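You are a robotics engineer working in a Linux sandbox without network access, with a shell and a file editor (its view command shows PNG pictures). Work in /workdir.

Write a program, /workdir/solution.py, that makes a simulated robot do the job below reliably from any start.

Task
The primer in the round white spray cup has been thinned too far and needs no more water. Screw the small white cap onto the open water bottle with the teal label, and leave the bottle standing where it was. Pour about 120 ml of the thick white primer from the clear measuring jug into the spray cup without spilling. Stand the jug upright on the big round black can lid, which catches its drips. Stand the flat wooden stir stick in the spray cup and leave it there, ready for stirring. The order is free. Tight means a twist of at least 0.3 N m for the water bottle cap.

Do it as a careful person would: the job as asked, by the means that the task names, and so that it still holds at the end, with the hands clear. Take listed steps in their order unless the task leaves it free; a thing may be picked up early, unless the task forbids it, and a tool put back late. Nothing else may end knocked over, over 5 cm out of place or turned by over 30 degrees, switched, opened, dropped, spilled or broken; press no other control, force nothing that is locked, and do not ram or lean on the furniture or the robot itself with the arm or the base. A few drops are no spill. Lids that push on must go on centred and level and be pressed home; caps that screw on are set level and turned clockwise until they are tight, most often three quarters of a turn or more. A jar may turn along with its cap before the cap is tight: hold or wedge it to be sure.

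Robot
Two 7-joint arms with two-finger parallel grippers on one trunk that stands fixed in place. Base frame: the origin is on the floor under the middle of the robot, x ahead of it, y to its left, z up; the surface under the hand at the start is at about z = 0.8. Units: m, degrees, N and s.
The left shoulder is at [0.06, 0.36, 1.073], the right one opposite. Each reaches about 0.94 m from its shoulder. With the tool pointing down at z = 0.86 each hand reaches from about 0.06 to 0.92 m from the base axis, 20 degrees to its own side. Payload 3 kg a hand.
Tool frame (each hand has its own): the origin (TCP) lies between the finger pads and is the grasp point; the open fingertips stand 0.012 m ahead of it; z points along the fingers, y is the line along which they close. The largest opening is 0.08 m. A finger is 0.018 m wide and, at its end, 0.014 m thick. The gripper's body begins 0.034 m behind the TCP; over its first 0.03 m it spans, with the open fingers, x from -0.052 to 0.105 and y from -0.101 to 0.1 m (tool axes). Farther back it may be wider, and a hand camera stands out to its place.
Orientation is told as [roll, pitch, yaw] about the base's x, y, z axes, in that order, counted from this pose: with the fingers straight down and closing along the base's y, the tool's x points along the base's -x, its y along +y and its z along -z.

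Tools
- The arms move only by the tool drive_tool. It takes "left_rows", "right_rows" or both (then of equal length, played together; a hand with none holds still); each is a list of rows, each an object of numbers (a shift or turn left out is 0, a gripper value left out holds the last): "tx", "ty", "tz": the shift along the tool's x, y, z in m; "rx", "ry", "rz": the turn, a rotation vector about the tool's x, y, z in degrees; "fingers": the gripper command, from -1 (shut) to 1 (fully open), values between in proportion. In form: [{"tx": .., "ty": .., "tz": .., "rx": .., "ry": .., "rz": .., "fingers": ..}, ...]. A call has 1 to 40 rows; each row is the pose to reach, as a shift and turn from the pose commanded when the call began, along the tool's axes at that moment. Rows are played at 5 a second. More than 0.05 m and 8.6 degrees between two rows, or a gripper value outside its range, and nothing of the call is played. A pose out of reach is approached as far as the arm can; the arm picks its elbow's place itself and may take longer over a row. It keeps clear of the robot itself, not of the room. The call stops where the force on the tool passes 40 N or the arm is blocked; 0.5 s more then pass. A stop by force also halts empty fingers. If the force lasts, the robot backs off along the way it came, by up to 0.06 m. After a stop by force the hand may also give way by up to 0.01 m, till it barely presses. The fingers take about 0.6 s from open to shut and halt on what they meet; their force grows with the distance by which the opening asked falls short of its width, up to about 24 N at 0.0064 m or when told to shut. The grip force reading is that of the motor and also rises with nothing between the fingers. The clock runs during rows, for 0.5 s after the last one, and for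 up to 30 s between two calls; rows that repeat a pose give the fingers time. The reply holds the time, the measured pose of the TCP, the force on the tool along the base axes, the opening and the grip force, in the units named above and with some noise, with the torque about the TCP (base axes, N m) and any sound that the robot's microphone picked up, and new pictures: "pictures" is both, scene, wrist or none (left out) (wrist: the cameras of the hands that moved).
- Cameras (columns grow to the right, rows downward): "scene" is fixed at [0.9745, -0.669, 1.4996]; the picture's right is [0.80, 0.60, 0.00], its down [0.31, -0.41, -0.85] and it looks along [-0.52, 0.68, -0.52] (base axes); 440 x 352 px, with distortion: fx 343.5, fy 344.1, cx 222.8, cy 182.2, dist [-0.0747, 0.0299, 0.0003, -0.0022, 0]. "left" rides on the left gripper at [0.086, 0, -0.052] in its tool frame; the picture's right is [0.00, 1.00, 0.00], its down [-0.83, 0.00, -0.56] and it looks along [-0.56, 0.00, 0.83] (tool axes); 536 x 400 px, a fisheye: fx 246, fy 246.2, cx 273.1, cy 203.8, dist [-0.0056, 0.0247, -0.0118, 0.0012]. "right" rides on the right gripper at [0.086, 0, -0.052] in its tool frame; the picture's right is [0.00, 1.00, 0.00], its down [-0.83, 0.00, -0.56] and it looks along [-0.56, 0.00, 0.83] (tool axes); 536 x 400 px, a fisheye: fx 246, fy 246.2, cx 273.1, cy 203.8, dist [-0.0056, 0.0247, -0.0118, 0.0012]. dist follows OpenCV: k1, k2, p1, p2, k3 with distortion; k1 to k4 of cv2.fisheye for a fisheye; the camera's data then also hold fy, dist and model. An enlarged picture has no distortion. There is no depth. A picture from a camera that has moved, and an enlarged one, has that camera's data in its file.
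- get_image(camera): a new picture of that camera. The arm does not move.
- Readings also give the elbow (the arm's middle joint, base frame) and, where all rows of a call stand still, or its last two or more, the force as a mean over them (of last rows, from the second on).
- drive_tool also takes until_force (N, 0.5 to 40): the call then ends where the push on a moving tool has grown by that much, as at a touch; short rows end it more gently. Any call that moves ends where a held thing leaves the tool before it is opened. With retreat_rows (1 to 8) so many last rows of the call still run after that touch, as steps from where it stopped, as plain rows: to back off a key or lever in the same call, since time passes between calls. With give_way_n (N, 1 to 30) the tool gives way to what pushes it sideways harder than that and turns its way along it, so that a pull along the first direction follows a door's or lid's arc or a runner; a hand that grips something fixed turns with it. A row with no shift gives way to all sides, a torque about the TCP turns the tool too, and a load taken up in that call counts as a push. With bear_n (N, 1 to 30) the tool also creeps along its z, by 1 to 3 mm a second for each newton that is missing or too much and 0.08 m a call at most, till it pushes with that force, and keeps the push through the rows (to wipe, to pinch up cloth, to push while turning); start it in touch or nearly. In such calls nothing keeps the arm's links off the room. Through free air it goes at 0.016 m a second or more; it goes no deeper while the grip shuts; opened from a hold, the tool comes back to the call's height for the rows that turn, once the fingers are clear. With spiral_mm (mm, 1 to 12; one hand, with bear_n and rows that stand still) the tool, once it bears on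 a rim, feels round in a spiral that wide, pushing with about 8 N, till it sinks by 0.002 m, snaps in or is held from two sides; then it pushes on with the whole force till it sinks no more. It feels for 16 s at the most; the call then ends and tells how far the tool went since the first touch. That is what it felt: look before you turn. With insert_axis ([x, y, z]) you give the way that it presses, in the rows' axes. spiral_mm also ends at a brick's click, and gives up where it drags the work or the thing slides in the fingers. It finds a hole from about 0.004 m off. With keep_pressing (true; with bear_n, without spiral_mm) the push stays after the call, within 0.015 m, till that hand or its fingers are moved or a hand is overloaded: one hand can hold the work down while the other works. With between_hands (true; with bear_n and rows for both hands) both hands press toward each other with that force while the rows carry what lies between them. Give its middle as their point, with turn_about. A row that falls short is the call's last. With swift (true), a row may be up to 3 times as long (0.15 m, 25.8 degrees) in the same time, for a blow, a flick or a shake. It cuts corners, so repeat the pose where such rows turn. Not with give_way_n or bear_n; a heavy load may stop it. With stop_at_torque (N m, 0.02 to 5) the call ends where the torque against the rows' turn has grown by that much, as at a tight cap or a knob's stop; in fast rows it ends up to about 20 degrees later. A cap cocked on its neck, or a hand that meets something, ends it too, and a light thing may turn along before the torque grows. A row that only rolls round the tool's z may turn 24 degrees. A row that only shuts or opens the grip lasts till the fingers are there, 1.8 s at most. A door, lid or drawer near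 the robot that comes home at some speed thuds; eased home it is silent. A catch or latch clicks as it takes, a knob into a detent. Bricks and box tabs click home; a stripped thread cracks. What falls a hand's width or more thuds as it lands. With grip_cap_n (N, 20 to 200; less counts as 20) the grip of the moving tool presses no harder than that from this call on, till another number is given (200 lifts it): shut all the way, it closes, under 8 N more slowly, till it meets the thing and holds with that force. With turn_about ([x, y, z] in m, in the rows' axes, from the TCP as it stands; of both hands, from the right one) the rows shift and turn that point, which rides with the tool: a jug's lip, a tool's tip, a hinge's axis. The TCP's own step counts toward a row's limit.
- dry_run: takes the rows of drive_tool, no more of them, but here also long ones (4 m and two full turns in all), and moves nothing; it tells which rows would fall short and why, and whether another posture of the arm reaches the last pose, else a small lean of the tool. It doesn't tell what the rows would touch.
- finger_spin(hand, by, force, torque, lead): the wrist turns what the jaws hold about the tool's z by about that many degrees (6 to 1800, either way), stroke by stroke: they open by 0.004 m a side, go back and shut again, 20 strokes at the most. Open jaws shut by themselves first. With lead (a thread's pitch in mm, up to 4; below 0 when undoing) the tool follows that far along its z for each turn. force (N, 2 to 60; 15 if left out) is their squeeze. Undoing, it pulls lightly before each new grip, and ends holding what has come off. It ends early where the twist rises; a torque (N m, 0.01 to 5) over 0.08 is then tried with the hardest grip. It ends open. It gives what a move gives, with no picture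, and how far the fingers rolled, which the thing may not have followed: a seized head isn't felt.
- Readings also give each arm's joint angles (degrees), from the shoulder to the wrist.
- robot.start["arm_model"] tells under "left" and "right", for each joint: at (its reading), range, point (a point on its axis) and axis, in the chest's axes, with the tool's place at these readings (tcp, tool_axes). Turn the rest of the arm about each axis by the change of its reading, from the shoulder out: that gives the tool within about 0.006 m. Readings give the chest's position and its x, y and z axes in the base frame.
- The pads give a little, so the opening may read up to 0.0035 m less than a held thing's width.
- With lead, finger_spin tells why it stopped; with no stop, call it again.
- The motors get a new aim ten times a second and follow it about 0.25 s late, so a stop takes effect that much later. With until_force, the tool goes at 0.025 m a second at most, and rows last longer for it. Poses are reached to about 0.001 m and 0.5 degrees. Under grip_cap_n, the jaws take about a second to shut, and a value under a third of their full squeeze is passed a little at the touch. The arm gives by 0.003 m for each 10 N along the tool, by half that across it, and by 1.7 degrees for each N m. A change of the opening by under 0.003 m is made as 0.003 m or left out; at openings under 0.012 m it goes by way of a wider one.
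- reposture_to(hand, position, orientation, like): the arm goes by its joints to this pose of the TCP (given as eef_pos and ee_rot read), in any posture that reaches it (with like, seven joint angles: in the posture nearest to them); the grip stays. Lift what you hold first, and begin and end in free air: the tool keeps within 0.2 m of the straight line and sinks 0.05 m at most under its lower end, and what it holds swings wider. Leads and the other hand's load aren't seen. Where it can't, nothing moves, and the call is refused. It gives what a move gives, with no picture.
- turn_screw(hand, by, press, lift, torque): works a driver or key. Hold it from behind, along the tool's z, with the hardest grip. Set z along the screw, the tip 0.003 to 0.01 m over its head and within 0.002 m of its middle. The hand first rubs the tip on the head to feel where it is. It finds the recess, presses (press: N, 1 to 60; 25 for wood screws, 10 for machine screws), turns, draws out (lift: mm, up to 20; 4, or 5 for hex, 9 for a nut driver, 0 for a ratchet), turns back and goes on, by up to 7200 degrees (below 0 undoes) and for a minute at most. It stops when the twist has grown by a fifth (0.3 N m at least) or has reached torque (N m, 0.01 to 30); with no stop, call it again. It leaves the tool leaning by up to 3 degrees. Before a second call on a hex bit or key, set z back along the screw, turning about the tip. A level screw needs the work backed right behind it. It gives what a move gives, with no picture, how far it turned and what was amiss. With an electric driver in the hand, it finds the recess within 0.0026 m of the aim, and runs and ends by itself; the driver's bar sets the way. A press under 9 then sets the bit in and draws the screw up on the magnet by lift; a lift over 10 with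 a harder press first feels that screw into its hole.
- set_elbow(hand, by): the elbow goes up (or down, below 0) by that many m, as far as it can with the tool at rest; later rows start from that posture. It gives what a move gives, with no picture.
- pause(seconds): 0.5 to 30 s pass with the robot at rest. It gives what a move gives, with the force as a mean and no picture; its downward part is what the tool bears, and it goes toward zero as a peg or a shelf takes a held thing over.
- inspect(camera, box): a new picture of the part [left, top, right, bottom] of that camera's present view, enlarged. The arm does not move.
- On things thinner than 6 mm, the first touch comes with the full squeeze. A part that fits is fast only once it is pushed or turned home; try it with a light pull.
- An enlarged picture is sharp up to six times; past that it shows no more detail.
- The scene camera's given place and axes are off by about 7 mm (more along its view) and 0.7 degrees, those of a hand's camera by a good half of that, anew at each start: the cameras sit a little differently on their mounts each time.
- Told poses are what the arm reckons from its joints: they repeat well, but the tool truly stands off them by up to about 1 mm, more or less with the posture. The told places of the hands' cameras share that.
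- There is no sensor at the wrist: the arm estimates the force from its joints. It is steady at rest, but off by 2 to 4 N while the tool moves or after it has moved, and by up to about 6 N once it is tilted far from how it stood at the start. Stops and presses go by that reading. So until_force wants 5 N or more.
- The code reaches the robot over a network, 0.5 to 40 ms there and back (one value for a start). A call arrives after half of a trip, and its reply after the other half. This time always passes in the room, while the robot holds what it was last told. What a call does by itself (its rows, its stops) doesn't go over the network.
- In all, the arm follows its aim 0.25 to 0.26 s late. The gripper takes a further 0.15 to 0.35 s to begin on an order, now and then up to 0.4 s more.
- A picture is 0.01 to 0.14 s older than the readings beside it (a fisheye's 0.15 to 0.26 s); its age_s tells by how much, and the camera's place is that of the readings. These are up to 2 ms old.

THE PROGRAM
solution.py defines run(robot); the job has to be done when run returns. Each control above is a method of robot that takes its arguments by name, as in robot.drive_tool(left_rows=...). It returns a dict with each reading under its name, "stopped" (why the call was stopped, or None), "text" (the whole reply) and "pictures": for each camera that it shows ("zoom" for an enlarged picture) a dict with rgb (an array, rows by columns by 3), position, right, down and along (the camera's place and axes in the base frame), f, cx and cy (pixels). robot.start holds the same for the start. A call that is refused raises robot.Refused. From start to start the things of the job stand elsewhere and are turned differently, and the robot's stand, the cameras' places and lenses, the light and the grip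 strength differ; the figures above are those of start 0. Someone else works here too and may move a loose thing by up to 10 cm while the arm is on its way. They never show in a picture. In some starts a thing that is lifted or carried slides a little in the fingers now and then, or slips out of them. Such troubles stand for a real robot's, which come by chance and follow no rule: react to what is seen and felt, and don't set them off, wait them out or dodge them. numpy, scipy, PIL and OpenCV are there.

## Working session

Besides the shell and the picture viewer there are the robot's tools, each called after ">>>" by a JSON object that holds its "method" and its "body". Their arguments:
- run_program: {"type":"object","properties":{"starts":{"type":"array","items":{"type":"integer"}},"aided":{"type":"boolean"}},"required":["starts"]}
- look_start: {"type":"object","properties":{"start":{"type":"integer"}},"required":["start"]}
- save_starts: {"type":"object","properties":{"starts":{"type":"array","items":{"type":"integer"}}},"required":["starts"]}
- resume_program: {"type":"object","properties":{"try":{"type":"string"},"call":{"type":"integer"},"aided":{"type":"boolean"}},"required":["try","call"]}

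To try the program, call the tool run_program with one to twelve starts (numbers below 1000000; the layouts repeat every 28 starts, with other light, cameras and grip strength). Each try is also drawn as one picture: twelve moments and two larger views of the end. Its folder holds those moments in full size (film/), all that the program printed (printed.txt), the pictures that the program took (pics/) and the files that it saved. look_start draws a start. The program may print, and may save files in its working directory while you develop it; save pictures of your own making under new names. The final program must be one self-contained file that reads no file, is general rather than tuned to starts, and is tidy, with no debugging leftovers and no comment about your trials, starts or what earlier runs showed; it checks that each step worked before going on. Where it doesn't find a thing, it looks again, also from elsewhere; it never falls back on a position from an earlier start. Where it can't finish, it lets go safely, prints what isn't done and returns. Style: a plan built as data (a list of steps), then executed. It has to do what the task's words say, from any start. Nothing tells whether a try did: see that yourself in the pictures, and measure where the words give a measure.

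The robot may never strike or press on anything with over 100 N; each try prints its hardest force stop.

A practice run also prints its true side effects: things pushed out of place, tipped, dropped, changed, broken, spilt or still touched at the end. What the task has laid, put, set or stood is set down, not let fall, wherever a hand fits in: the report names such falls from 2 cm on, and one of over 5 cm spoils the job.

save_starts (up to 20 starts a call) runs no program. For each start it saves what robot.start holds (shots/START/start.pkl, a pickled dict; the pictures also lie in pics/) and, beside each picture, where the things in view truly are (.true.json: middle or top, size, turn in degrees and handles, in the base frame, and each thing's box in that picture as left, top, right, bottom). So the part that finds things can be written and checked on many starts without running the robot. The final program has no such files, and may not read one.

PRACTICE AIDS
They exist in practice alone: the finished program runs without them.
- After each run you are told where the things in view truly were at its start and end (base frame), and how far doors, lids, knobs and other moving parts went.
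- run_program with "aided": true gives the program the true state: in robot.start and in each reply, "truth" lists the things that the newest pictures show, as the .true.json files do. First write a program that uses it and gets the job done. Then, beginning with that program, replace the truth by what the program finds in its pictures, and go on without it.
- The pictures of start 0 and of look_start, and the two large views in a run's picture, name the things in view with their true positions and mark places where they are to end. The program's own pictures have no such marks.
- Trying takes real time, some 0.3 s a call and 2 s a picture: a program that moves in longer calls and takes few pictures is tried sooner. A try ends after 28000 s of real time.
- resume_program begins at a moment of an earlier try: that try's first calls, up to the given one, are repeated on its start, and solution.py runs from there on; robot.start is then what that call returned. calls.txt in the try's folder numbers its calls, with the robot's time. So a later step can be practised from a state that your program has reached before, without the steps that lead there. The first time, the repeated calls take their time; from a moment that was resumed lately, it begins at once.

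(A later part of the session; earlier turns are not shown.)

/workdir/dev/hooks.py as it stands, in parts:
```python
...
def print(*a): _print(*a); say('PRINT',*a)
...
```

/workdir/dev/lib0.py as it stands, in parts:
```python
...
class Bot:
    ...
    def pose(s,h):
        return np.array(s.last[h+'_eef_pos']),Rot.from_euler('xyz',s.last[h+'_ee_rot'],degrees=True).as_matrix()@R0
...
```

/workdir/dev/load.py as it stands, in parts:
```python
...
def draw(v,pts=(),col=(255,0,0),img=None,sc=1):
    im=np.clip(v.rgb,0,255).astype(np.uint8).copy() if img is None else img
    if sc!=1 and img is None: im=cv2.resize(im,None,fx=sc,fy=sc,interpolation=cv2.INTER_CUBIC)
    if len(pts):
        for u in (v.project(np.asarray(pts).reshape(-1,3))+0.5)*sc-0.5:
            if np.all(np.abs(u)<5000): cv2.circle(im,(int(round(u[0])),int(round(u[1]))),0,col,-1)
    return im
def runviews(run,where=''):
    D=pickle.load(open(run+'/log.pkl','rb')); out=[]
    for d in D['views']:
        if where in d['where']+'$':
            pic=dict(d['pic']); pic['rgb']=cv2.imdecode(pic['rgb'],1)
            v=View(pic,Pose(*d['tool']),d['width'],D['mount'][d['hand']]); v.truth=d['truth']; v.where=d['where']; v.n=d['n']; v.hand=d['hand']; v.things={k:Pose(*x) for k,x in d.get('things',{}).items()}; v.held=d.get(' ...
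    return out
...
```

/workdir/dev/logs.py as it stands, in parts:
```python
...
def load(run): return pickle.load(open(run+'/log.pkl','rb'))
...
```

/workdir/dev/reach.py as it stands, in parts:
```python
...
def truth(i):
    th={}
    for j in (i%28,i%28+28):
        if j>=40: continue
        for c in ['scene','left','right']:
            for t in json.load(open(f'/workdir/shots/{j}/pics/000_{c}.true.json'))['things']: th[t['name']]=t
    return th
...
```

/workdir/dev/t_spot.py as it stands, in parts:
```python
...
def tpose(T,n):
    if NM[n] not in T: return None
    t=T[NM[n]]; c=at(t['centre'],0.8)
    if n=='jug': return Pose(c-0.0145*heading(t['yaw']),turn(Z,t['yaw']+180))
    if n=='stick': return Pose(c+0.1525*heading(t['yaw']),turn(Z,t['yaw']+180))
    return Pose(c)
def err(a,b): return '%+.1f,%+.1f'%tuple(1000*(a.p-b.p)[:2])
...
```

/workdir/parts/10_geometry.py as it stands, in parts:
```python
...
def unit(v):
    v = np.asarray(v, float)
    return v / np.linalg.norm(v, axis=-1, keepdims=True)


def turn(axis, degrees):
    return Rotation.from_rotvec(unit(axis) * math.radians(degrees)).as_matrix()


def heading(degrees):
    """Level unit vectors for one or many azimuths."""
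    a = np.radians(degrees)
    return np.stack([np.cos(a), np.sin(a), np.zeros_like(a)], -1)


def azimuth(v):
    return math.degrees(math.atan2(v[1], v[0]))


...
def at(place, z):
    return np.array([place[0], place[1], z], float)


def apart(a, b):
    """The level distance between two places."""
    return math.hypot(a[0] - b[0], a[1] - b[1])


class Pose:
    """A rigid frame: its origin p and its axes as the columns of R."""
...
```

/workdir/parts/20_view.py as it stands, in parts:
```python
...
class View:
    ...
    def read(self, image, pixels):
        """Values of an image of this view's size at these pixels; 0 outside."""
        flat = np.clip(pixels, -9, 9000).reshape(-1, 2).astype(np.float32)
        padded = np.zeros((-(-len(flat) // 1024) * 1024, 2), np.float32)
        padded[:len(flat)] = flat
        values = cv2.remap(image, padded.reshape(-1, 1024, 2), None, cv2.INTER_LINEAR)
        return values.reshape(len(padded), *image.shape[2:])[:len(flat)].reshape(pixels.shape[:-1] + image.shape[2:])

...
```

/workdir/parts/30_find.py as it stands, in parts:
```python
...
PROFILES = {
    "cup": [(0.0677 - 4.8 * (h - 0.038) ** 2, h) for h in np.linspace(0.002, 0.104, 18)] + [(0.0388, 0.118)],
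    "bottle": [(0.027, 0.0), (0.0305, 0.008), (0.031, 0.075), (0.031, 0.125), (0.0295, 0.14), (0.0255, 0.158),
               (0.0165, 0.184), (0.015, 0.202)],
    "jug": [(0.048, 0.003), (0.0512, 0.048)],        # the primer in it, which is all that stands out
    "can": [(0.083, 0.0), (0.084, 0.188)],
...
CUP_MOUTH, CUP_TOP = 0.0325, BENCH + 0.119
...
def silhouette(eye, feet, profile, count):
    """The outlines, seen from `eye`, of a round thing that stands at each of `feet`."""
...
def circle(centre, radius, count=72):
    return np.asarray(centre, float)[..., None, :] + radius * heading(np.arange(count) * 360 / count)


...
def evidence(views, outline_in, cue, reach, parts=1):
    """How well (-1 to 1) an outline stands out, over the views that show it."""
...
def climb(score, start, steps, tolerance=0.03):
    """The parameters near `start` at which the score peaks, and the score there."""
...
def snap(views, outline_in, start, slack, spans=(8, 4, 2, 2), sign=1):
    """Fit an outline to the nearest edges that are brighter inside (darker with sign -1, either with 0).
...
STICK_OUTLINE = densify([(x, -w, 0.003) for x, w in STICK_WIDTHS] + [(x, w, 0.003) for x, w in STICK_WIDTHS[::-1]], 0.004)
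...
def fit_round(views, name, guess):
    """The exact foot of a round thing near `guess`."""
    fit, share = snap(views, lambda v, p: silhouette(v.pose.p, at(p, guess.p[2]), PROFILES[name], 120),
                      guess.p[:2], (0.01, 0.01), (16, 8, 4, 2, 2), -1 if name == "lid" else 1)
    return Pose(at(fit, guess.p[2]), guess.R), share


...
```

View /workdir/runs/012_start12/film.png

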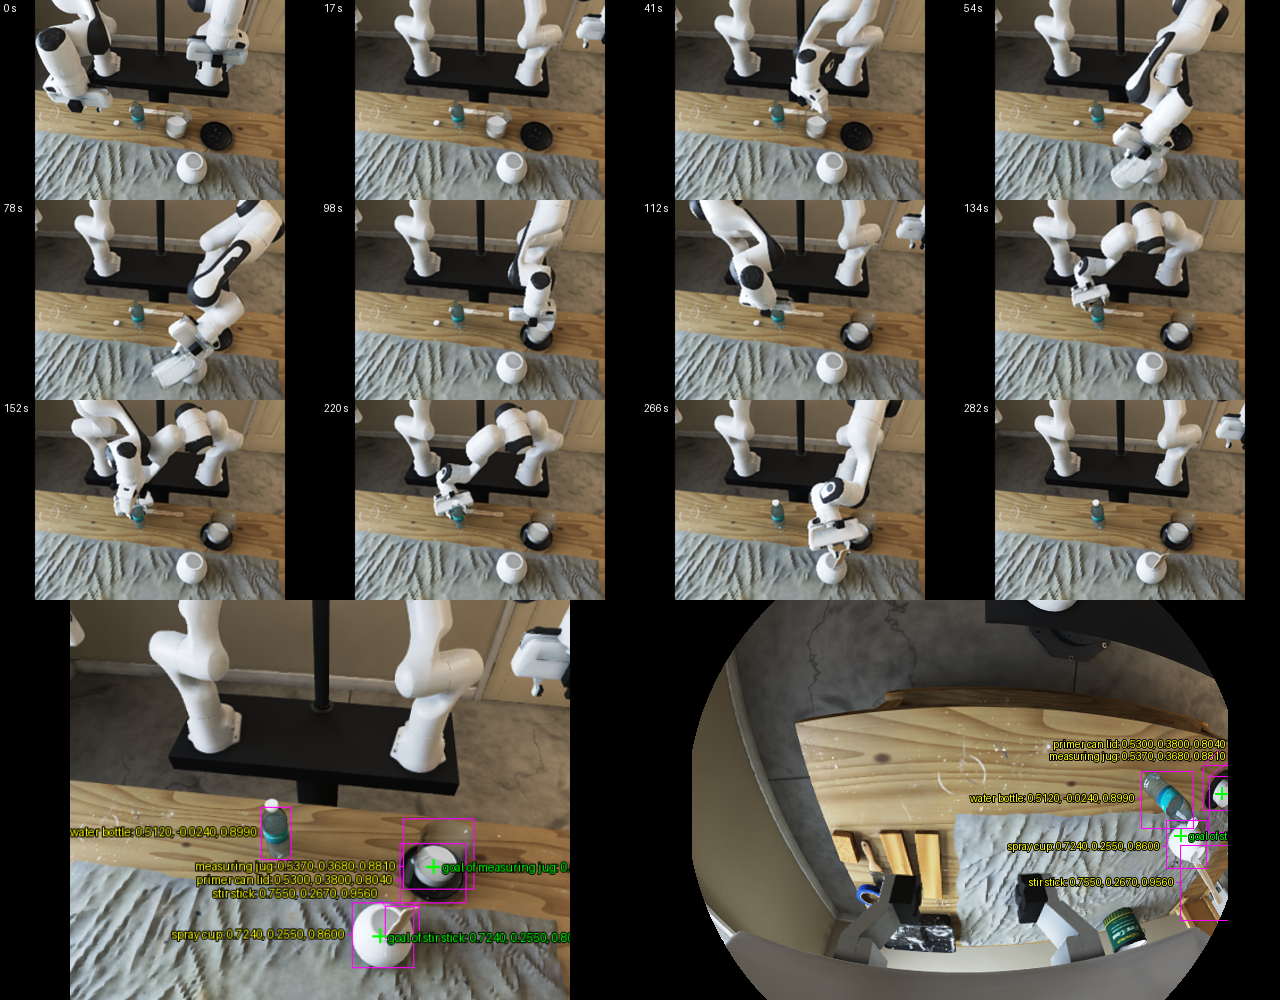

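```bash
cd /workdir && grep -n -B3 -A3 "lower" runs/012_start20/log.txt | grep -v inhand | cut -c1-260 | sed -n 8,24p; python - <<'E'
import pickle
D=pickle.load(open('/workdir/runs/012_start20/log.pkl','rb'))
for c in D['log']:
    if 'shift_cap/lower' in c['where']: print(c['args'], c['read']['text'][:900])
E
cat > dev/t_b.py <<'E'
exec(open('/workdir/dev/t_spot.py').read().split("if __name__")[0])
runs=sorted(glob.glob('runs/012_*')); rng=np.random.default_rng(0); ims=[]
for run in runs:
    V=runviews(run,'examine_jug$')
    v=V[-1]; k=v.things['lid']; t=tpose(v.truth,'lid')
    f,q=fit_round([v],'lid',k); neg=[]
    for _ in range(8):
        g=k+rng.uniform(0.025,0.1)*heading(rng.uniform(0,360)); f2,q2=fit_round([v],'lid',g); neg.append('%.2f/%.0f'%(q2,1000*apart(f2.p,t.p)))
    print(run,err(k,t),err(f,t),'%.2f'%q,neg)
    ims.append(cv2.resize(draw(v,silhouette(v.pose.p,f.p,PROFILES['lid'],120)),(320,320)))
cv2.imwrite('dev/v.png',np.vstack([np.hstack(ims[i:i+4]) for i in (0,4,8)])[...,::-1])
E
python dev/t_b.py
```

```text
55-66 141s take_cap/shift_cap/release r [ 0.3161 -0.2438  0.8142] w 0.0325 F [1.9, 0.6, -1.9] q [ -16   -3   46  171   66   18 -140]  
--
111-128 296s stand_stick l [0.6606 0.1355 1.0596] w 0.0269 F [-2.7, -4.9, 0.3] q [  14   42  -18   86   88  120 -129]  
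113:129 299s stand_stick/lower l [0.6613 0.1355 1.0454] w 0.0269 F [-3.0, -4.9, 1.6] q [  13   44  -18   85   88  120 -130] STOP stopped in row 10 (left hand): the force on the tool changed by as much as was asked; the commanded pose now l 
115-130 300s stand_stick/release l [0.6613 0.1354 1.0454] w 0.0299 F [-3.1, -4.8, 1.4] q [  13   44  -18   85   88  120 -130]  
{'right_rows': 12, 'until_force': 5} clock: 140.0
left_eef_pos: [0.3401, 0.54, 1.2403]
left_ee_rot: [0.1, 0.2, 0.1]
left_ft_force: [-1.5, -0.1, -1.0]
left_ft_torque: [0.04, -0.13, 0.04]
left_width: 0.0298
left_grasp_force: 0.1
left_joint angles: [-20.6, -40.4, -8.0, 130.3, -5.4, 90.0, -26.6]
left_elbow: [-0.078, 0.3212, 1.367]
right_eef_pos: [0.316, -0.2438, 0.8143]
right_ee_rot: [0.0, -14.8, 105.1]
right_ft_force: [1.4, 0.5, -2.9]
right_ft_torque: [0.29, 0.2, 0.2]
right_width: 0.0294
right_grasp_force: 31.3
right_joint angles: [-15.8, -3.0, 46.0, 170.7, 66.2, 18.0, -139.5]
right_elbow: [0.1151, -0.314, 1.392]
right joints allow a turn about the tool's z of: [260.0, -70.0]
chest position: [0.0003, -0.0002, 1.0731]
chest axes: [[1.0, 0.0, -0.0002], [0.0, 1.0, 0.0001], [0.0002, -0.0001, 1.0]]
stops so far: 1, the hardest at 40 N
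stopped in row 6 (right hand): the force on the tool passed its limit at 40 N (the readings are fr
runs/012_start12 +0.2,+2.3 +0.7,-0.1 0.61 ['0.10/76', '0.27/15', '0.11/88', '0.11/66', '0.13/74', '0.08/83', '0.09/85', '0.08/80']
runs/012_start13 -1.0,+0.2 -1.7,+0.3 0.52 ['0.07/91', '0.11/40', '0.21/17', '0.06/74', '0.04/69', '0.14/104', '0.09/75', '0.05/74']
runs/012_start15 -0.1,+0.4 -1.5,+2.4 0.62 ['0.12/28', '0.12/65', '0.12/50', '0.07/94', '0.09/63', '0.08/67', '0.07/50', '0.11/44']
runs/012_start16 -0.8,+1.2 -0.8,+0.6 0.62 ['0.16/17', '0.13/86', '0.07/97', '0.06/49', '0.18/56', '0.10/38', '0.15/42', '0.27/21']
runs/012_start17 -0.9,-0.2 -1.9,-4.6 0.51 ['0.17/34', '0.16/30', '0.11/51', '0.07/78', '0.14/50', '0.10/60', '0.10/68', '0.10/103']
runs/012_start18 -0.6,+0.4 -1.6,-5.3 0.53 ['0.06/88', '0.12/56', '0.07/62', '0.12/85', '0.10/31', '0.10/92', '0.28/15', '0.15/105']
runs/012_start19 +0.8,+2.1 -5.9,+1.1 0.39 ['0.15/27', '0.11/88', '0.07/65', '0.10/84', '0.13/39', '0.07/48', '0.33/10', '0.07/70']
runs/012_start20 +0.8,+3.6 -0.2,-0.4 0.69 ['0.04/81', '0.09/90', '0.05/93', '0.09/91', '0.07/49', '0.06/95', '0.10/37', '0.12/88']
runs/012_start22 -0.8,+2.1 -1.7,-1.2 0.62 ['0.14/29', '0.07/65', '0.12/93', '0.12/39', '0.10/78', '0.05/92', '0.08/67', '0.09/90']
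runs/012_start23 +0.8,+2.6 +0.6,-0.2 0.52 ['0.11/59', '0.15/16', '0.10/48', '0.18/22', '0.23/20', '0.16/28', '0.03/100', '0.08/91']
runs/012_start24 -0.2,+1.4 +0.1,-0.5 0.72 ['0.12/51', '0.05/63', '0.13/78', '0.13/32', '0.09/89', '0.11/51', '0.13/39', '0.09/90']
runs/012_start25 -0.7,+1.4 -0.4,-0.4 0.64 ['0.12/66', '0.16/99', '0.09/85', '0.19/28', '0.10/83', '0.13/54', '0.11/61', '0.15/40']
```

View /workdir/dev/v.png

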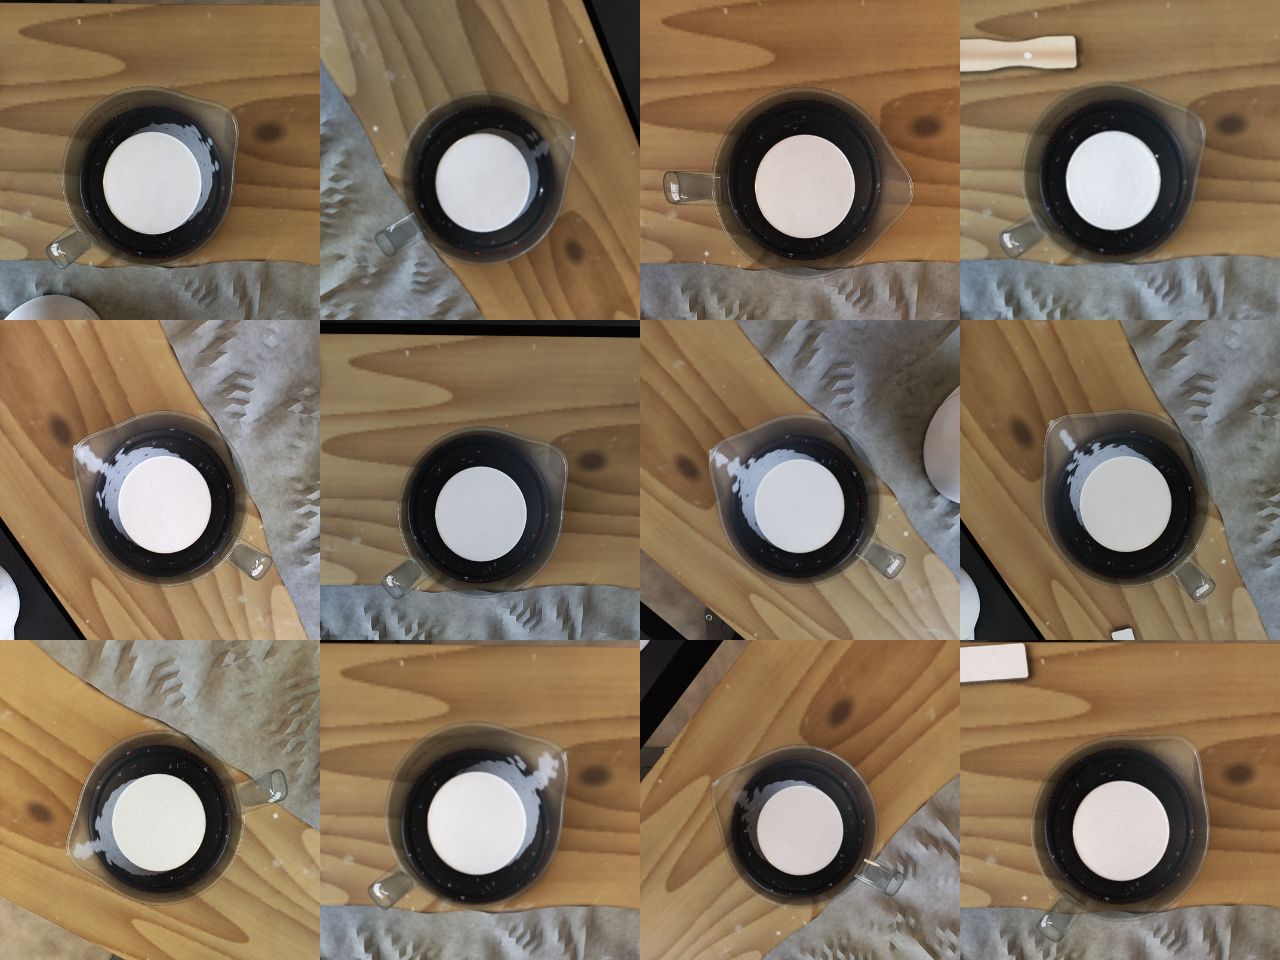

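```bash
cd /workdir && python - <<'E'
import pickle
D=pickle.load(open('/workdir/runs/012_start20/log.pkl','rb'))
L=D['log']
for i,c in enumerate(L):
    if 'shift_cap/lower' in c['where']:
        print(c['read']['stopped'])
        for k in L[i-3:i+2]: r=k['read']; print(k['where'],k['args'],r.get('clock'),r.get('right_eef_pos'),r.get('right_ee_rot'),r.get('right_joint angles'),r.get('right_ft_force'))
import numpy as np
S=pickle.load(open('/workdir/shots/20/start.pkl','rb')); print(S['arm_model']['right']['range'])
E
```

```text
stopped in row 6 (right hand): the force on the tool passed its limit at 40 N (the readings are from after the stop); the commanded pose is now the measured one
take_cap/grasp_cap/take {'right_rows': 3} 130.8 [0.3696, -0.1992, 0.8144] [0.0, -14.8, 105.2] [34.9, 4.9, -4.3, 161.0, 56.3, 17.6, -129.0] [0.3, 2.0, -3.6]
take_cap/shift_cap/choose {'right_rows': 4} None None None None None
take_cap/shift_cap {'right_rows': 34} 138.3 [0.3158, -0.2437, 0.8227] [-0.1, -14.8, 105.2] [-15.7, -6.4, 46.1, 171.4, 65.2, 20.8, -137.8] [0.8, 0.9, -2.9]
take_cap/shift_cap/lower {'right_rows': 12, 'until_force': 5} 140.0 [0.316, -0.2438, 0.8143] [0.0, -14.8, 105.1] [-15.8, -3.0, 46.0, 170.7, 66.2, 18.0, -139.5] [1.4, 0.5, -2.9]
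take_cap/shift_cap/release {'right_rows': 3} 141.1 [0.3161, -0.2438, 0.8142] [0.0, -14.8, 105.2] [-15.8, -2.9, 45.9, 170.7, 66.3, 17.9, -139.6] [1.9, 0.6, -1.9]
[[-164.0, 164.0], [-99.0, 99.0], [-164.0, 164.0], [6.0, 174.0], [-164.0, 164.0], [-33.0, 179.0], [-209.0, 119.0]]
```

```bash
cd /workdir && cat > dev/t_b.py <<'E'
exec(open('/workdir/dev/t_spot.py').read().split("if __name__")[0])
RIM_REST=0.029
def leaning(cup, way, lean):
    axes = turn(Z, way) @ turn(Y, lean - 90)
    return Pose(at(cup.p, CUP_TOP) + RIM_REST * heading(way), axes) @ Pose(-0.112 / math.cos(math.radians(lean)) * X)
UPPER=STICK_OUTLINE[STICK_OUTLINE[:,0]>0.15]
def unlike(inside,outside): return np.tanh(np.linalg.norm(inside-outside,axis=-1)/0.4)
def spot_stood(views,cup,cue):
    def score(ps):
        outl=np.array([leaning(cup,*p)@UPPER[::2] for p in np.reshape(ps,(-1,2))])
        return evidence(views,lambda v:outl,cue,3.0)
    ps=np.array(list(itertools.product(range(0,360,4),np.arange(0,44,1.5))))
    s=score(ps); tries=[climb(lambda p:score(p)[0],ps[i],(3,1),0.1) for i in np.argsort(-s)[:4]]
    return max(tries,key=lambda t:t[1])
runs=sorted(glob.glob('runs/012_*')); ims=[]
for run in runs:
    V=runviews(run,'stand_stick$')
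    if len(V)<4: continue
    cup=V[-1].things['cup']; t=V[-1].truth['stir stick']
    N=runviews(run,'examine_cup$')[:1]
    o=[]
    for cue in (unlike,paler):
        t0=time.time(); p,s=spot_stood(V[-2:],cup,cue); o.append('%s %.2f neg %.2f'%(p.round(0),s,spot_stood(N,cup,cue)[1]))
    print(run,'true tilt',t['tilt'],'az %.0f'%azimuth(np.array(t['centre'])-cup.p),o,'%.1f'%(time.time()-t0))
    for v in V[-2:]: ims.append(cv2.resize(draw(v,leaning(cup,*p)@UPPER),(250,250)))
ims+=[ims[0]*0]*(-len(ims)%6)
cv2.imwrite('dev/v.png',np.vstack([np.hstack(ims[i:i+6]) for i in range(0,len(ims),6)])[...,::-1])
E
python dev/t_b.py
```

```text
runs/012_start12 true tilt 84 az 19 ['[326.   3.] 0.82 neg 0.46', '[32. 26.] 0.62 neg 0.43'] 0.3
runs/012_start13 true tilt 54 az 8 ['[ 6. 34.] 0.71 neg 0.39', '[ 6. 33.] 0.65 neg 0.26'] 0.3
runs/012_start16 true tilt 97 az -139 ['[233.  12.] 0.70 neg 0.49', '[153.  10.] 0.27 neg 0.37'] 0.3
runs/012_start17 true tilt 55 az -10 ['[310.  31.] 0.74 neg 0.40', '[350.  36.] 0.59 neg 0.38'] 0.3
runs/012_start18 true tilt 130 az 77 ['[78. 39.] 0.81 neg 0.58', '[91. 26.] 0.39 neg 0.45'] 0.3
runs/012_start19 true tilt 54 az 12 ['[11. 36.] 0.74 neg 0.42', '[11. 35.] 0.68 neg 0.30'] 0.3
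runs/012_start20 true tilt 126 az 74 ['[74. 37.] 0.80 neg 0.31', '[76. 36.] 0.52 neg 0.26'] 0.3
runs/012_start22 true tilt 86 az 6 ['[8. 7.] 0.64 neg 0.27', '[338.   4.] 0.45 neg 0.22'] 0.3
runs/012_start23 true tilt 55 az 13 ['[16. 38.] 0.75 neg 0.42', '[15. 37.] 0.70 neg 0.43'] 0.3
runs/012_start24 true tilt 55 az 84 ['[137.  17.] 0.78 neg 0.42', '[85. 34.] 0.74 neg 0.38'] 0.3
runs/012_start25 true tilt 125 az 86 ['[16. 41.] 0.71 neg 0.55', '[72. 38.] 0.30 neg 0.47'] 0.3
```

View /workdir/dev/v.png

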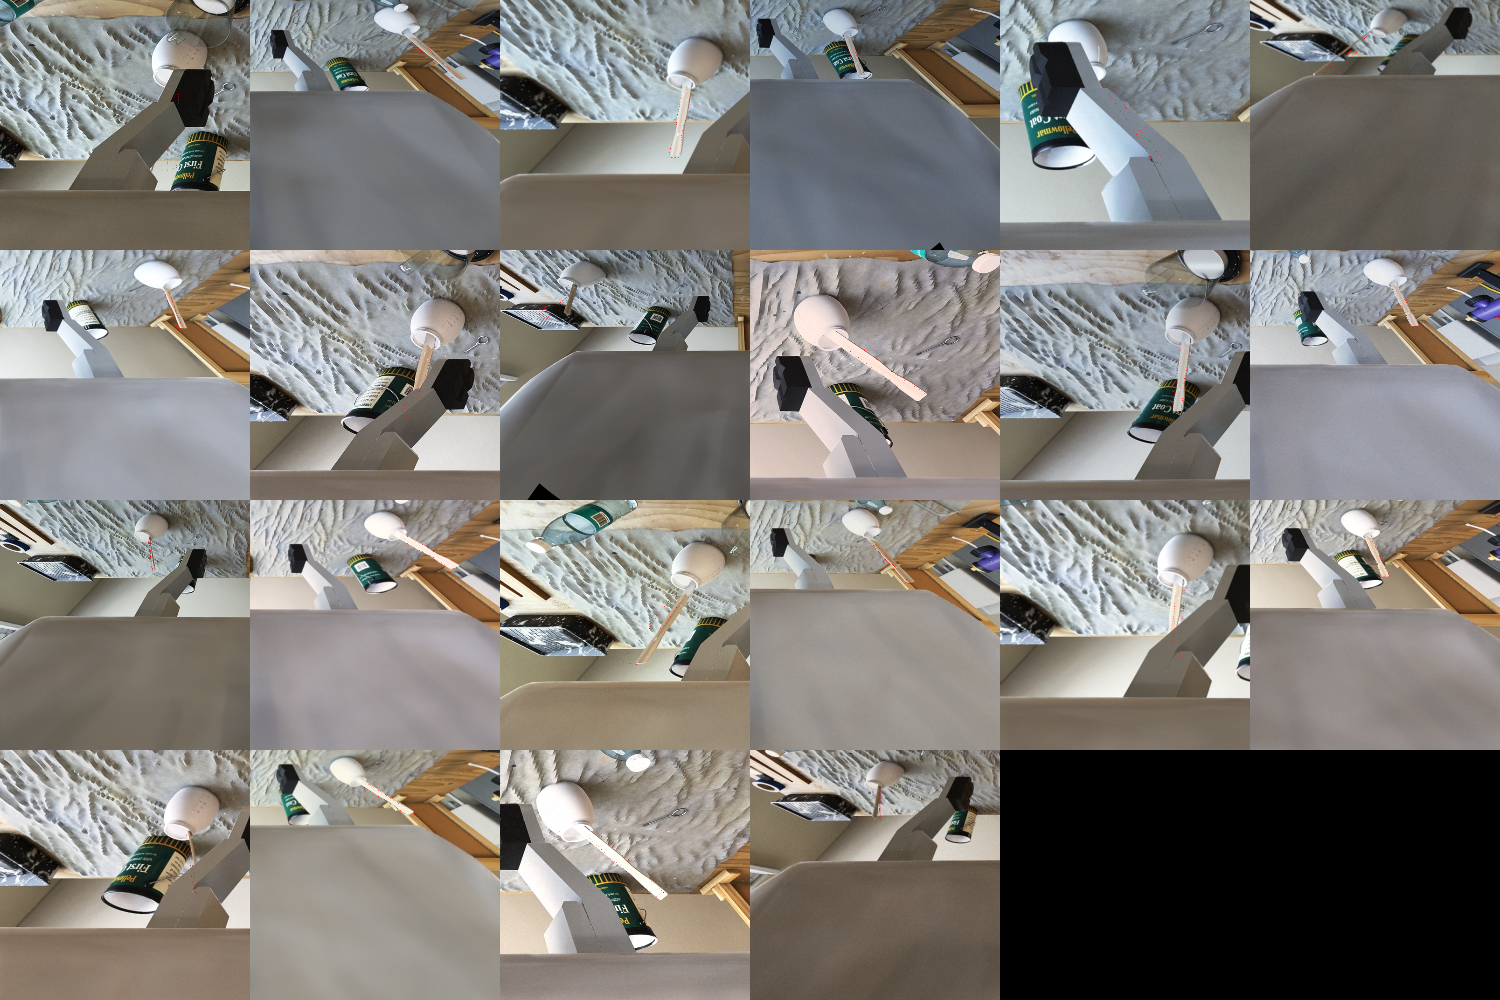

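```bash
cd /workdir && cat > dev/t_b.py <<'E'
exec(open('/workdir/dev/t_spot.py').read().split("if __name__")[0])
runs=sorted(glob.glob('runs/012_*')); ims=[]; R=[]
for run in runs:
    V=runviews(run,'examine_cup$')
    for v in V[:2]:
        t=tpose(v.truth,'cup'); k=v.things['cup']; d=unit(at(t.p-v.pose.p,0)); s=np.cross(Z,d); o=[]
        for dz in (0,0.001,0.002,0.003):
            f,q=fit_round([v],'cup',Pose(at(k.p,0.8+dz))); e=1000*(f.p-t.p); o.append((e@d,e@s,q))
        # mouth ring
        R.append(o); print(run[-2:],v.hand[0],'%.2f'%apart(t.p,v.pose.p),np.round(o,1).tolist())
    ims.append(cv2.resize(draw(v,np.concatenate([silhouette(v.pose.p,f.p,PROFILES['cup'],120),circle(at(t.p,CUP_TOP),0.0325,40)])),(400,400)))
print(np.mean(R,0).round(2),np.std(R,0).round(2))
cv2.imwrite('dev/v.png',np.vstack([np.hstack(ims[i:i+4]) for i in (0,4)])[...,::-1])
E
python dev/t_b.py
```

```text
12 l 0.14 [[1.9, -0.1, 0.8], [1.8, -0.1, 0.5], [1.6, 0.3, 0.4], [1.4, 0.5, 0.4]]
12 l 0.14 [[2.3, 0.4, 0.8], [2.1, 0.5, 0.5], [1.9, 0.8, 0.4], [1.6, 1.0, 0.4]]
13 l 0.18 [[1.2, 0.6, 0.9], [0.7, 0.5, 0.7], [0.5, 0.5, 0.5], [0.2, 0.5, 0.4]]
13 l 0.18 [[1.7, 0.7, 0.8], [1.2, 0.6, 0.8], [1.0, 0.6, 0.5], [0.7, 0.7, 0.4]]
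15 r 0.14 [[2.4, 0.2, 0.9], [2.2, 0.3, 0.8], [2.0, 0.2, 0.5], [1.7, -0.0, 0.4]]
15 r 0.14 [[1.9, -0.7, 0.8], [1.8, -0.7, 0.5], [1.6, -0.9, 0.4], [1.3, -0.2, 0.4]]
16 r 0.20 [[1.4, 0.3, 0.8], [0.8, 0.2, 0.5], [0.7, 0.3, 0.4], [0.6, 0.6, 0.4]]
16 r 0.19 [[0.7, 0.0, 0.6], [0.7, 0.0, 0.4], [0.5, 0.4, 0.4], [0.1, 0.1, 0.4]]
17 l 0.14 [[1.4, 2.2, 0.9], [1.1, 2.2, 0.7], [0.9, 2.2, 0.4], [0.6, 2.6, 0.4]]
17 l 0.14 [[1.1, 2.0, 0.8], [0.9, 2.0, 0.5], [0.7, 2.3, 0.4], [0.5, 2.5, 0.4]]
18 r 0.14 [[0.9, 0.9, 0.8], [0.7, 0.9, 0.6], [0.5, 0.8, 0.5], [0.2, 0.5, 0.4]]
18 r 0.14 [[1.0, -0.2, 0.8], [0.8, -0.1, 0.6], [0.6, -0.3, 0.4], [0.3, -0.6, 0.4]]
19 l 0.14 [[2.2, 0.6, 0.7], [2.0, 0.5, 0.5], [1.8, 0.2, 0.4], [1.5, 1.1, 0.4]]
19 l 0.14 [[1.5, 0.4, 0.6], [1.3, 0.2, 0.4], [1.0, 0.0, 0.4], [0.8, 1.1, 0.4]]
20 l 0.14 [[1.5, -0.3, 0.5], [1.3, 0.0, 0.4], [1.0, 0.3, 0.4], [0.8, 0.5, 0.4]]
20 l 0.14 [[0.9, -0.3, 0.5], [0.6, -0.1, 0.4], [0.4, 0.2, 0.4], [0.1, 0.4, 0.4]]
22 l 0.14 [[0.6, -0.8, 0.6], [0.4, -0.8, 0.4], [0.1, -1.2, 0.4], [-0.1, -1.3, 0.4]]
22 l 0.15 [[0.7, -1.0, 0.7], [0.5, -1.1, 0.5], [0.3, -1.2, 0.4], [0.1, -1.2, 0.3]]
23 l 0.14 [[2.2, -1.2, 0.9], [1.9, -1.3, 0.7], [1.7, -1.1, 0.5], [1.4, -0.8, 0.4]]
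23 l 0.14 [[1.8, -0.6, 0.8], [1.6, -0.7, 0.6], [1.4, -0.5, 0.4], [1.1, -0.2, 0.4]]
24 l 0.18 [[1.9, -1.2, 0.8], [1.7, -1.2, 0.5], [1.4, -1.1, 0.4], [1.1, -1.0, 0.4]]
24 l 0.18 [[1.6, -0.7, 0.8], [1.4, -0.7, 0.5], [1.1, -0.6, 0.4], [0.8, -0.6, 0.3]]
25 r 0.16 [[1.8, -0.3, 0.9], [1.4, -0.3, 0.8], [1.2, -0.2, 0.5], [0.9, -0.3, 0.4]]
25 r 0.16 [[2.4, -0.0, 0.9], [2.0, 0.0, 0.8], [1.8, 0.1, 0.5], [1.5, -0.2, 0.4]]
[[1.54 0.03 0.76]
 [1.28 0.04 0.57]
 [1.06 0.08 0.44]
 [0.8  0.24 0.39]] [[0.55 0.84 0.12]
 [0.54 0.85 0.13]
 [0.53 0.89 0.04]
 [0.53 0.98 0.03]]
```

View /workdir/dev/v.png

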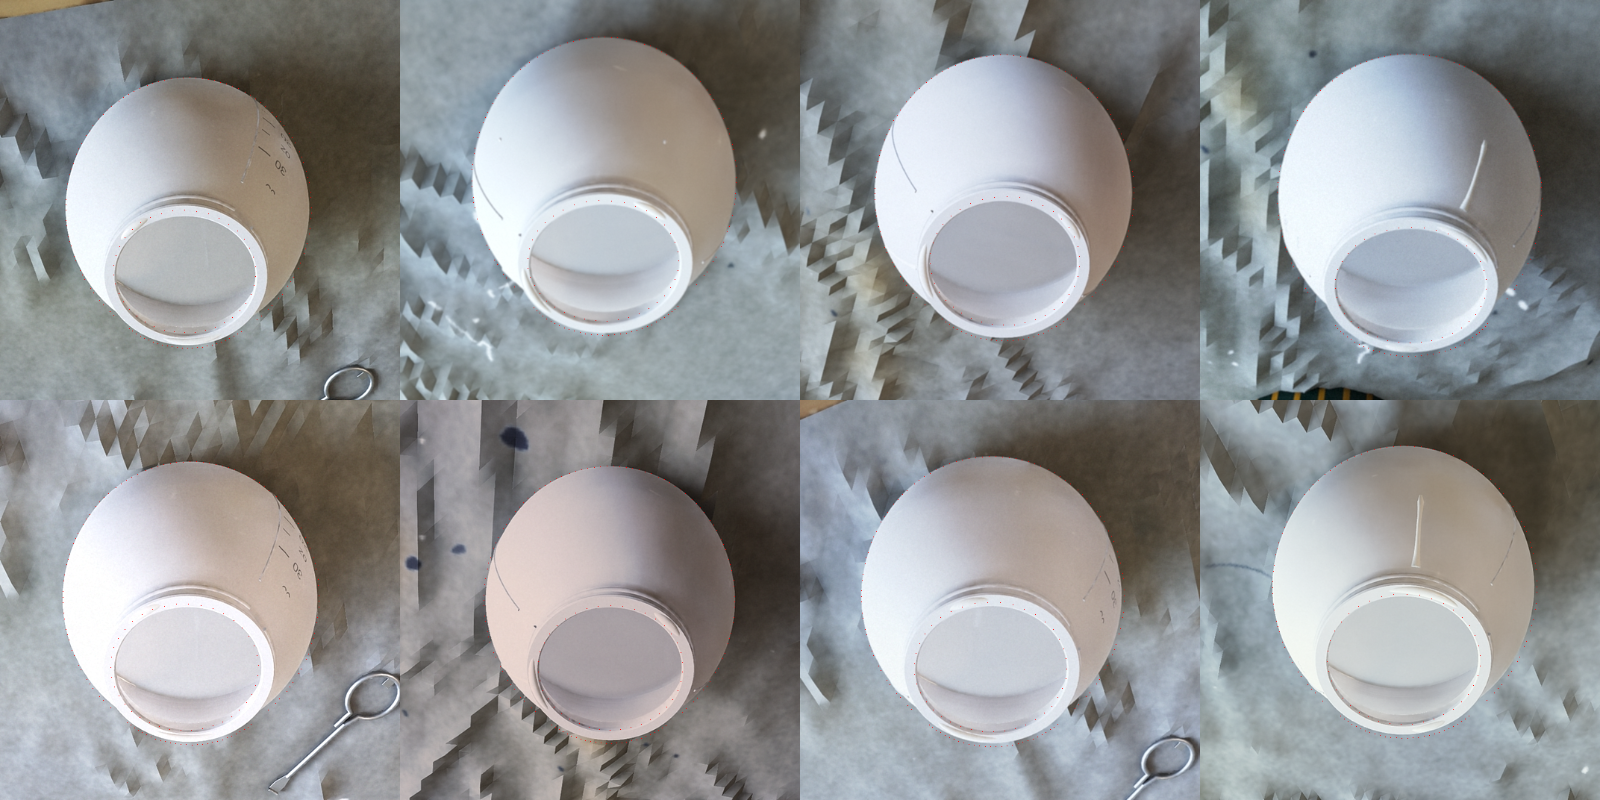

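```bash
cd /workdir && cat > dev/t_b.py <<'E'
exec(open('/workdir/dev/t_spot.py').read().split("if __name__")[0])
runs=sorted(glob.glob('runs/012_*')); ims=[]; R=[]
for run in runs:
    V=runviews(run,'examine_cup$')
    for v in V[:2]:
        t=tpose(v.truth,'cup'); k=v.things['cup']; d=unit(at(t.p-v.pose.p,0)); s=np.cross(Z,d); o=[]
        f,q=fit_round([v],'cup',k)
        for z in (0.919,0.921,0.923):
            p,q=snap([v],lambda _,p:circle(at(p,z),p[2],120),(*f.p[:2],0.032),(0.003,0.003,0.001),(8,4,3,2),-1); e=1000*(at(p,0.8)-t.p); o.append((e@d,e@s,p[2]*1000,q))
        R.append(o)
    print(run,v.truth['spray cup'],np.round(o,2).tolist())
print(np.mean(R,0).round(2),np.std(R,0).round(2))
E
python dev/t_b.py | cut -c1-330
```

```text
runs/012_start12 {'name': 'spray cup', 'centre': [0.724, 0.257, 0.86], 'size': [0.131, 0.131, 0.119], 'yaw': -153.0, 'tilt': 0, 'foot_top_z': [0.801, 0.92]} [[2.68, 0.2, 32.51, 0.75], [1.47, 0.2, 32.24, 0.75], [0.25, 0.2, 31.97, 0.75]]
runs/012_start13 {'name': 'spray cup', 'centre': [0.815, 0.058, 0.86], 'size': [0.131, 0.131, 0.119], 'yaw': 122.0, 'tilt': 0, 'foot_top_z': [0.801, 0.92]} [[2.03, 0.42, 32.62, 0.78], [0.49, 0.42, 32.35, 0.78], [-1.03, 0.43, 32.09, 0.76]]
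runs/012_start15 {'name': 'spray cup', 'centre': [0.752, -0.111, 0.86], 'size': [0.131, 0.131, 0.119], 'yaw': 142.0, 'tilt': 0, 'foot_top_z': [0.8, 0.92]} [[1.84, -1.15, 32.35, 0.74], [0.61, -1.13, 32.07, 0.74], [-0.6, -1.12, 31.81, 0.73]]
runs/012_start16 {'name': 'spray cup', 'centre': [0.875, -0.22, 0.86], 'size': [0.131, 0.131, 0.119], 'yaw': -2.0, 'tilt': 0, 'foot_top_z': [0.801, 0.92]} [[0.91, -0.26, 32.4, 0.62], [-0.81, -0.26, 32.11, 0.63], [-2.51, -0.25, 31.84, 0.62]]
runs/012_start17 {'name': 'spray cup', 'centre': [0.64, 0.207, 0.86], 'size': [0.131, 0.131, 0.119], 'yaw': -167.0, 'tilt': 0, 'foot_top_z': [0.8, 0.919]} [[1.47, 1.55, 32.56, 0.74], [0.23, 1.53, 32.28, 0.74], [-0.99, 1.52, 32.0, 0.74]]
runs/012_start18 {'name': 'spray cup', 'centre': [0.634, -0.271, 0.86], 'size': [0.131, 0.131, 0.119], 'yaw': 139.0, 'tilt': 0, 'foot_top_z': [0.801, 0.92]} [[0.93, -0.35, 32.55, 0.74], [-0.26, -0.33, 32.3, 0.72], [-1.46, -0.33, 32.03, 0.72]]
runs/012_start19 {'name': 'spray cup', 'centre': [0.677, 0.136, 0.86], 'size': [0.131, 0.131, 0.119], 'yaw': 170.0, 'tilt': 0, 'foot_top_z': [0.801, 0.92]} [[1.63, 0.22, 32.47, 0.76], [0.36, 0.21, 32.19, 0.77], [-0.9, 0.21, 31.91, 0.76]]
runs/012_start20 {'name': 'spray cup', 'centre': [0.64, 0.093, 0.86], 'size': [0.131, 0.131, 0.119], 'yaw': -10.0, 'tilt': 0, 'foot_top_z': [0.801, 0.92]} [[0.94, -0.57, 32.48, 0.78], [-0.31, -0.56, 32.2, 0.77], [-1.56, -0.55, 31.92, 0.78]]
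runs/012_start22 {'name': 'spray cup', 'centre': [0.729, 0.075, 0.86], 'size': [0.131, 0.131, 0.119], 'yaw': 151.0, 'tilt': 0, 'foot_top_z': [0.801, 0.92]} [[1.09, -1.05, 32.54, 0.77], [-0.15, -1.04, 32.26, 0.77], [-1.39, -1.03, 31.99, 0.78]]
runs/012_start23 {'name': 'spray cup', 'centre': [0.797, 0.135, 0.86], 'size': [0.131, 0.131, 0.119], 'yaw': -150.0, 'tilt': 0, 'foot_top_z': [0.801, 0.92]} [[2.36, -0.85, 32.56, 0.76], [1.11, -0.84, 32.28, 0.74], [-0.15, -0.83, 32.01, 0.74]]
runs/012_start24 {'name': 'spray cup', 'centre': [0.82, 0.089, 0.86], 'size': [0.131, 0.131, 0.119], 'yaw': -149.0, 'tilt': 0, 'foot_top_z': [0.801, 0.92]} [[2.0, -0.78, 32.59, 0.77], [0.5, -0.77, 32.32, 0.75], [-1.0, -0.77, 32.04, 0.75]]
runs/012_start25 {'name': 'spray cup', 'centre': [0.832, -0.184, 0.86], 'size': [0.131, 0.131, 0.119], 'yaw': 169.0, 'tilt': 0, 'foot_top_z': [0.801, 0.92]} [[2.81, -0.26, 32.63, 0.68], [1.45, -0.26, 32.35, 0.68], [0.09, -0.25, 32.08, 0.68]]
[[ 1.8  -0.21 32.52  0.74]
 [ 0.47 -0.2  32.25  0.73]
 [-0.86 -0.2  31.98  0.73]] [[0.64 0.79 0.07 0.05]
 [0.67 0.79 0.08 0.05]
 [0.74 0.78 0.07 0.05]]
```

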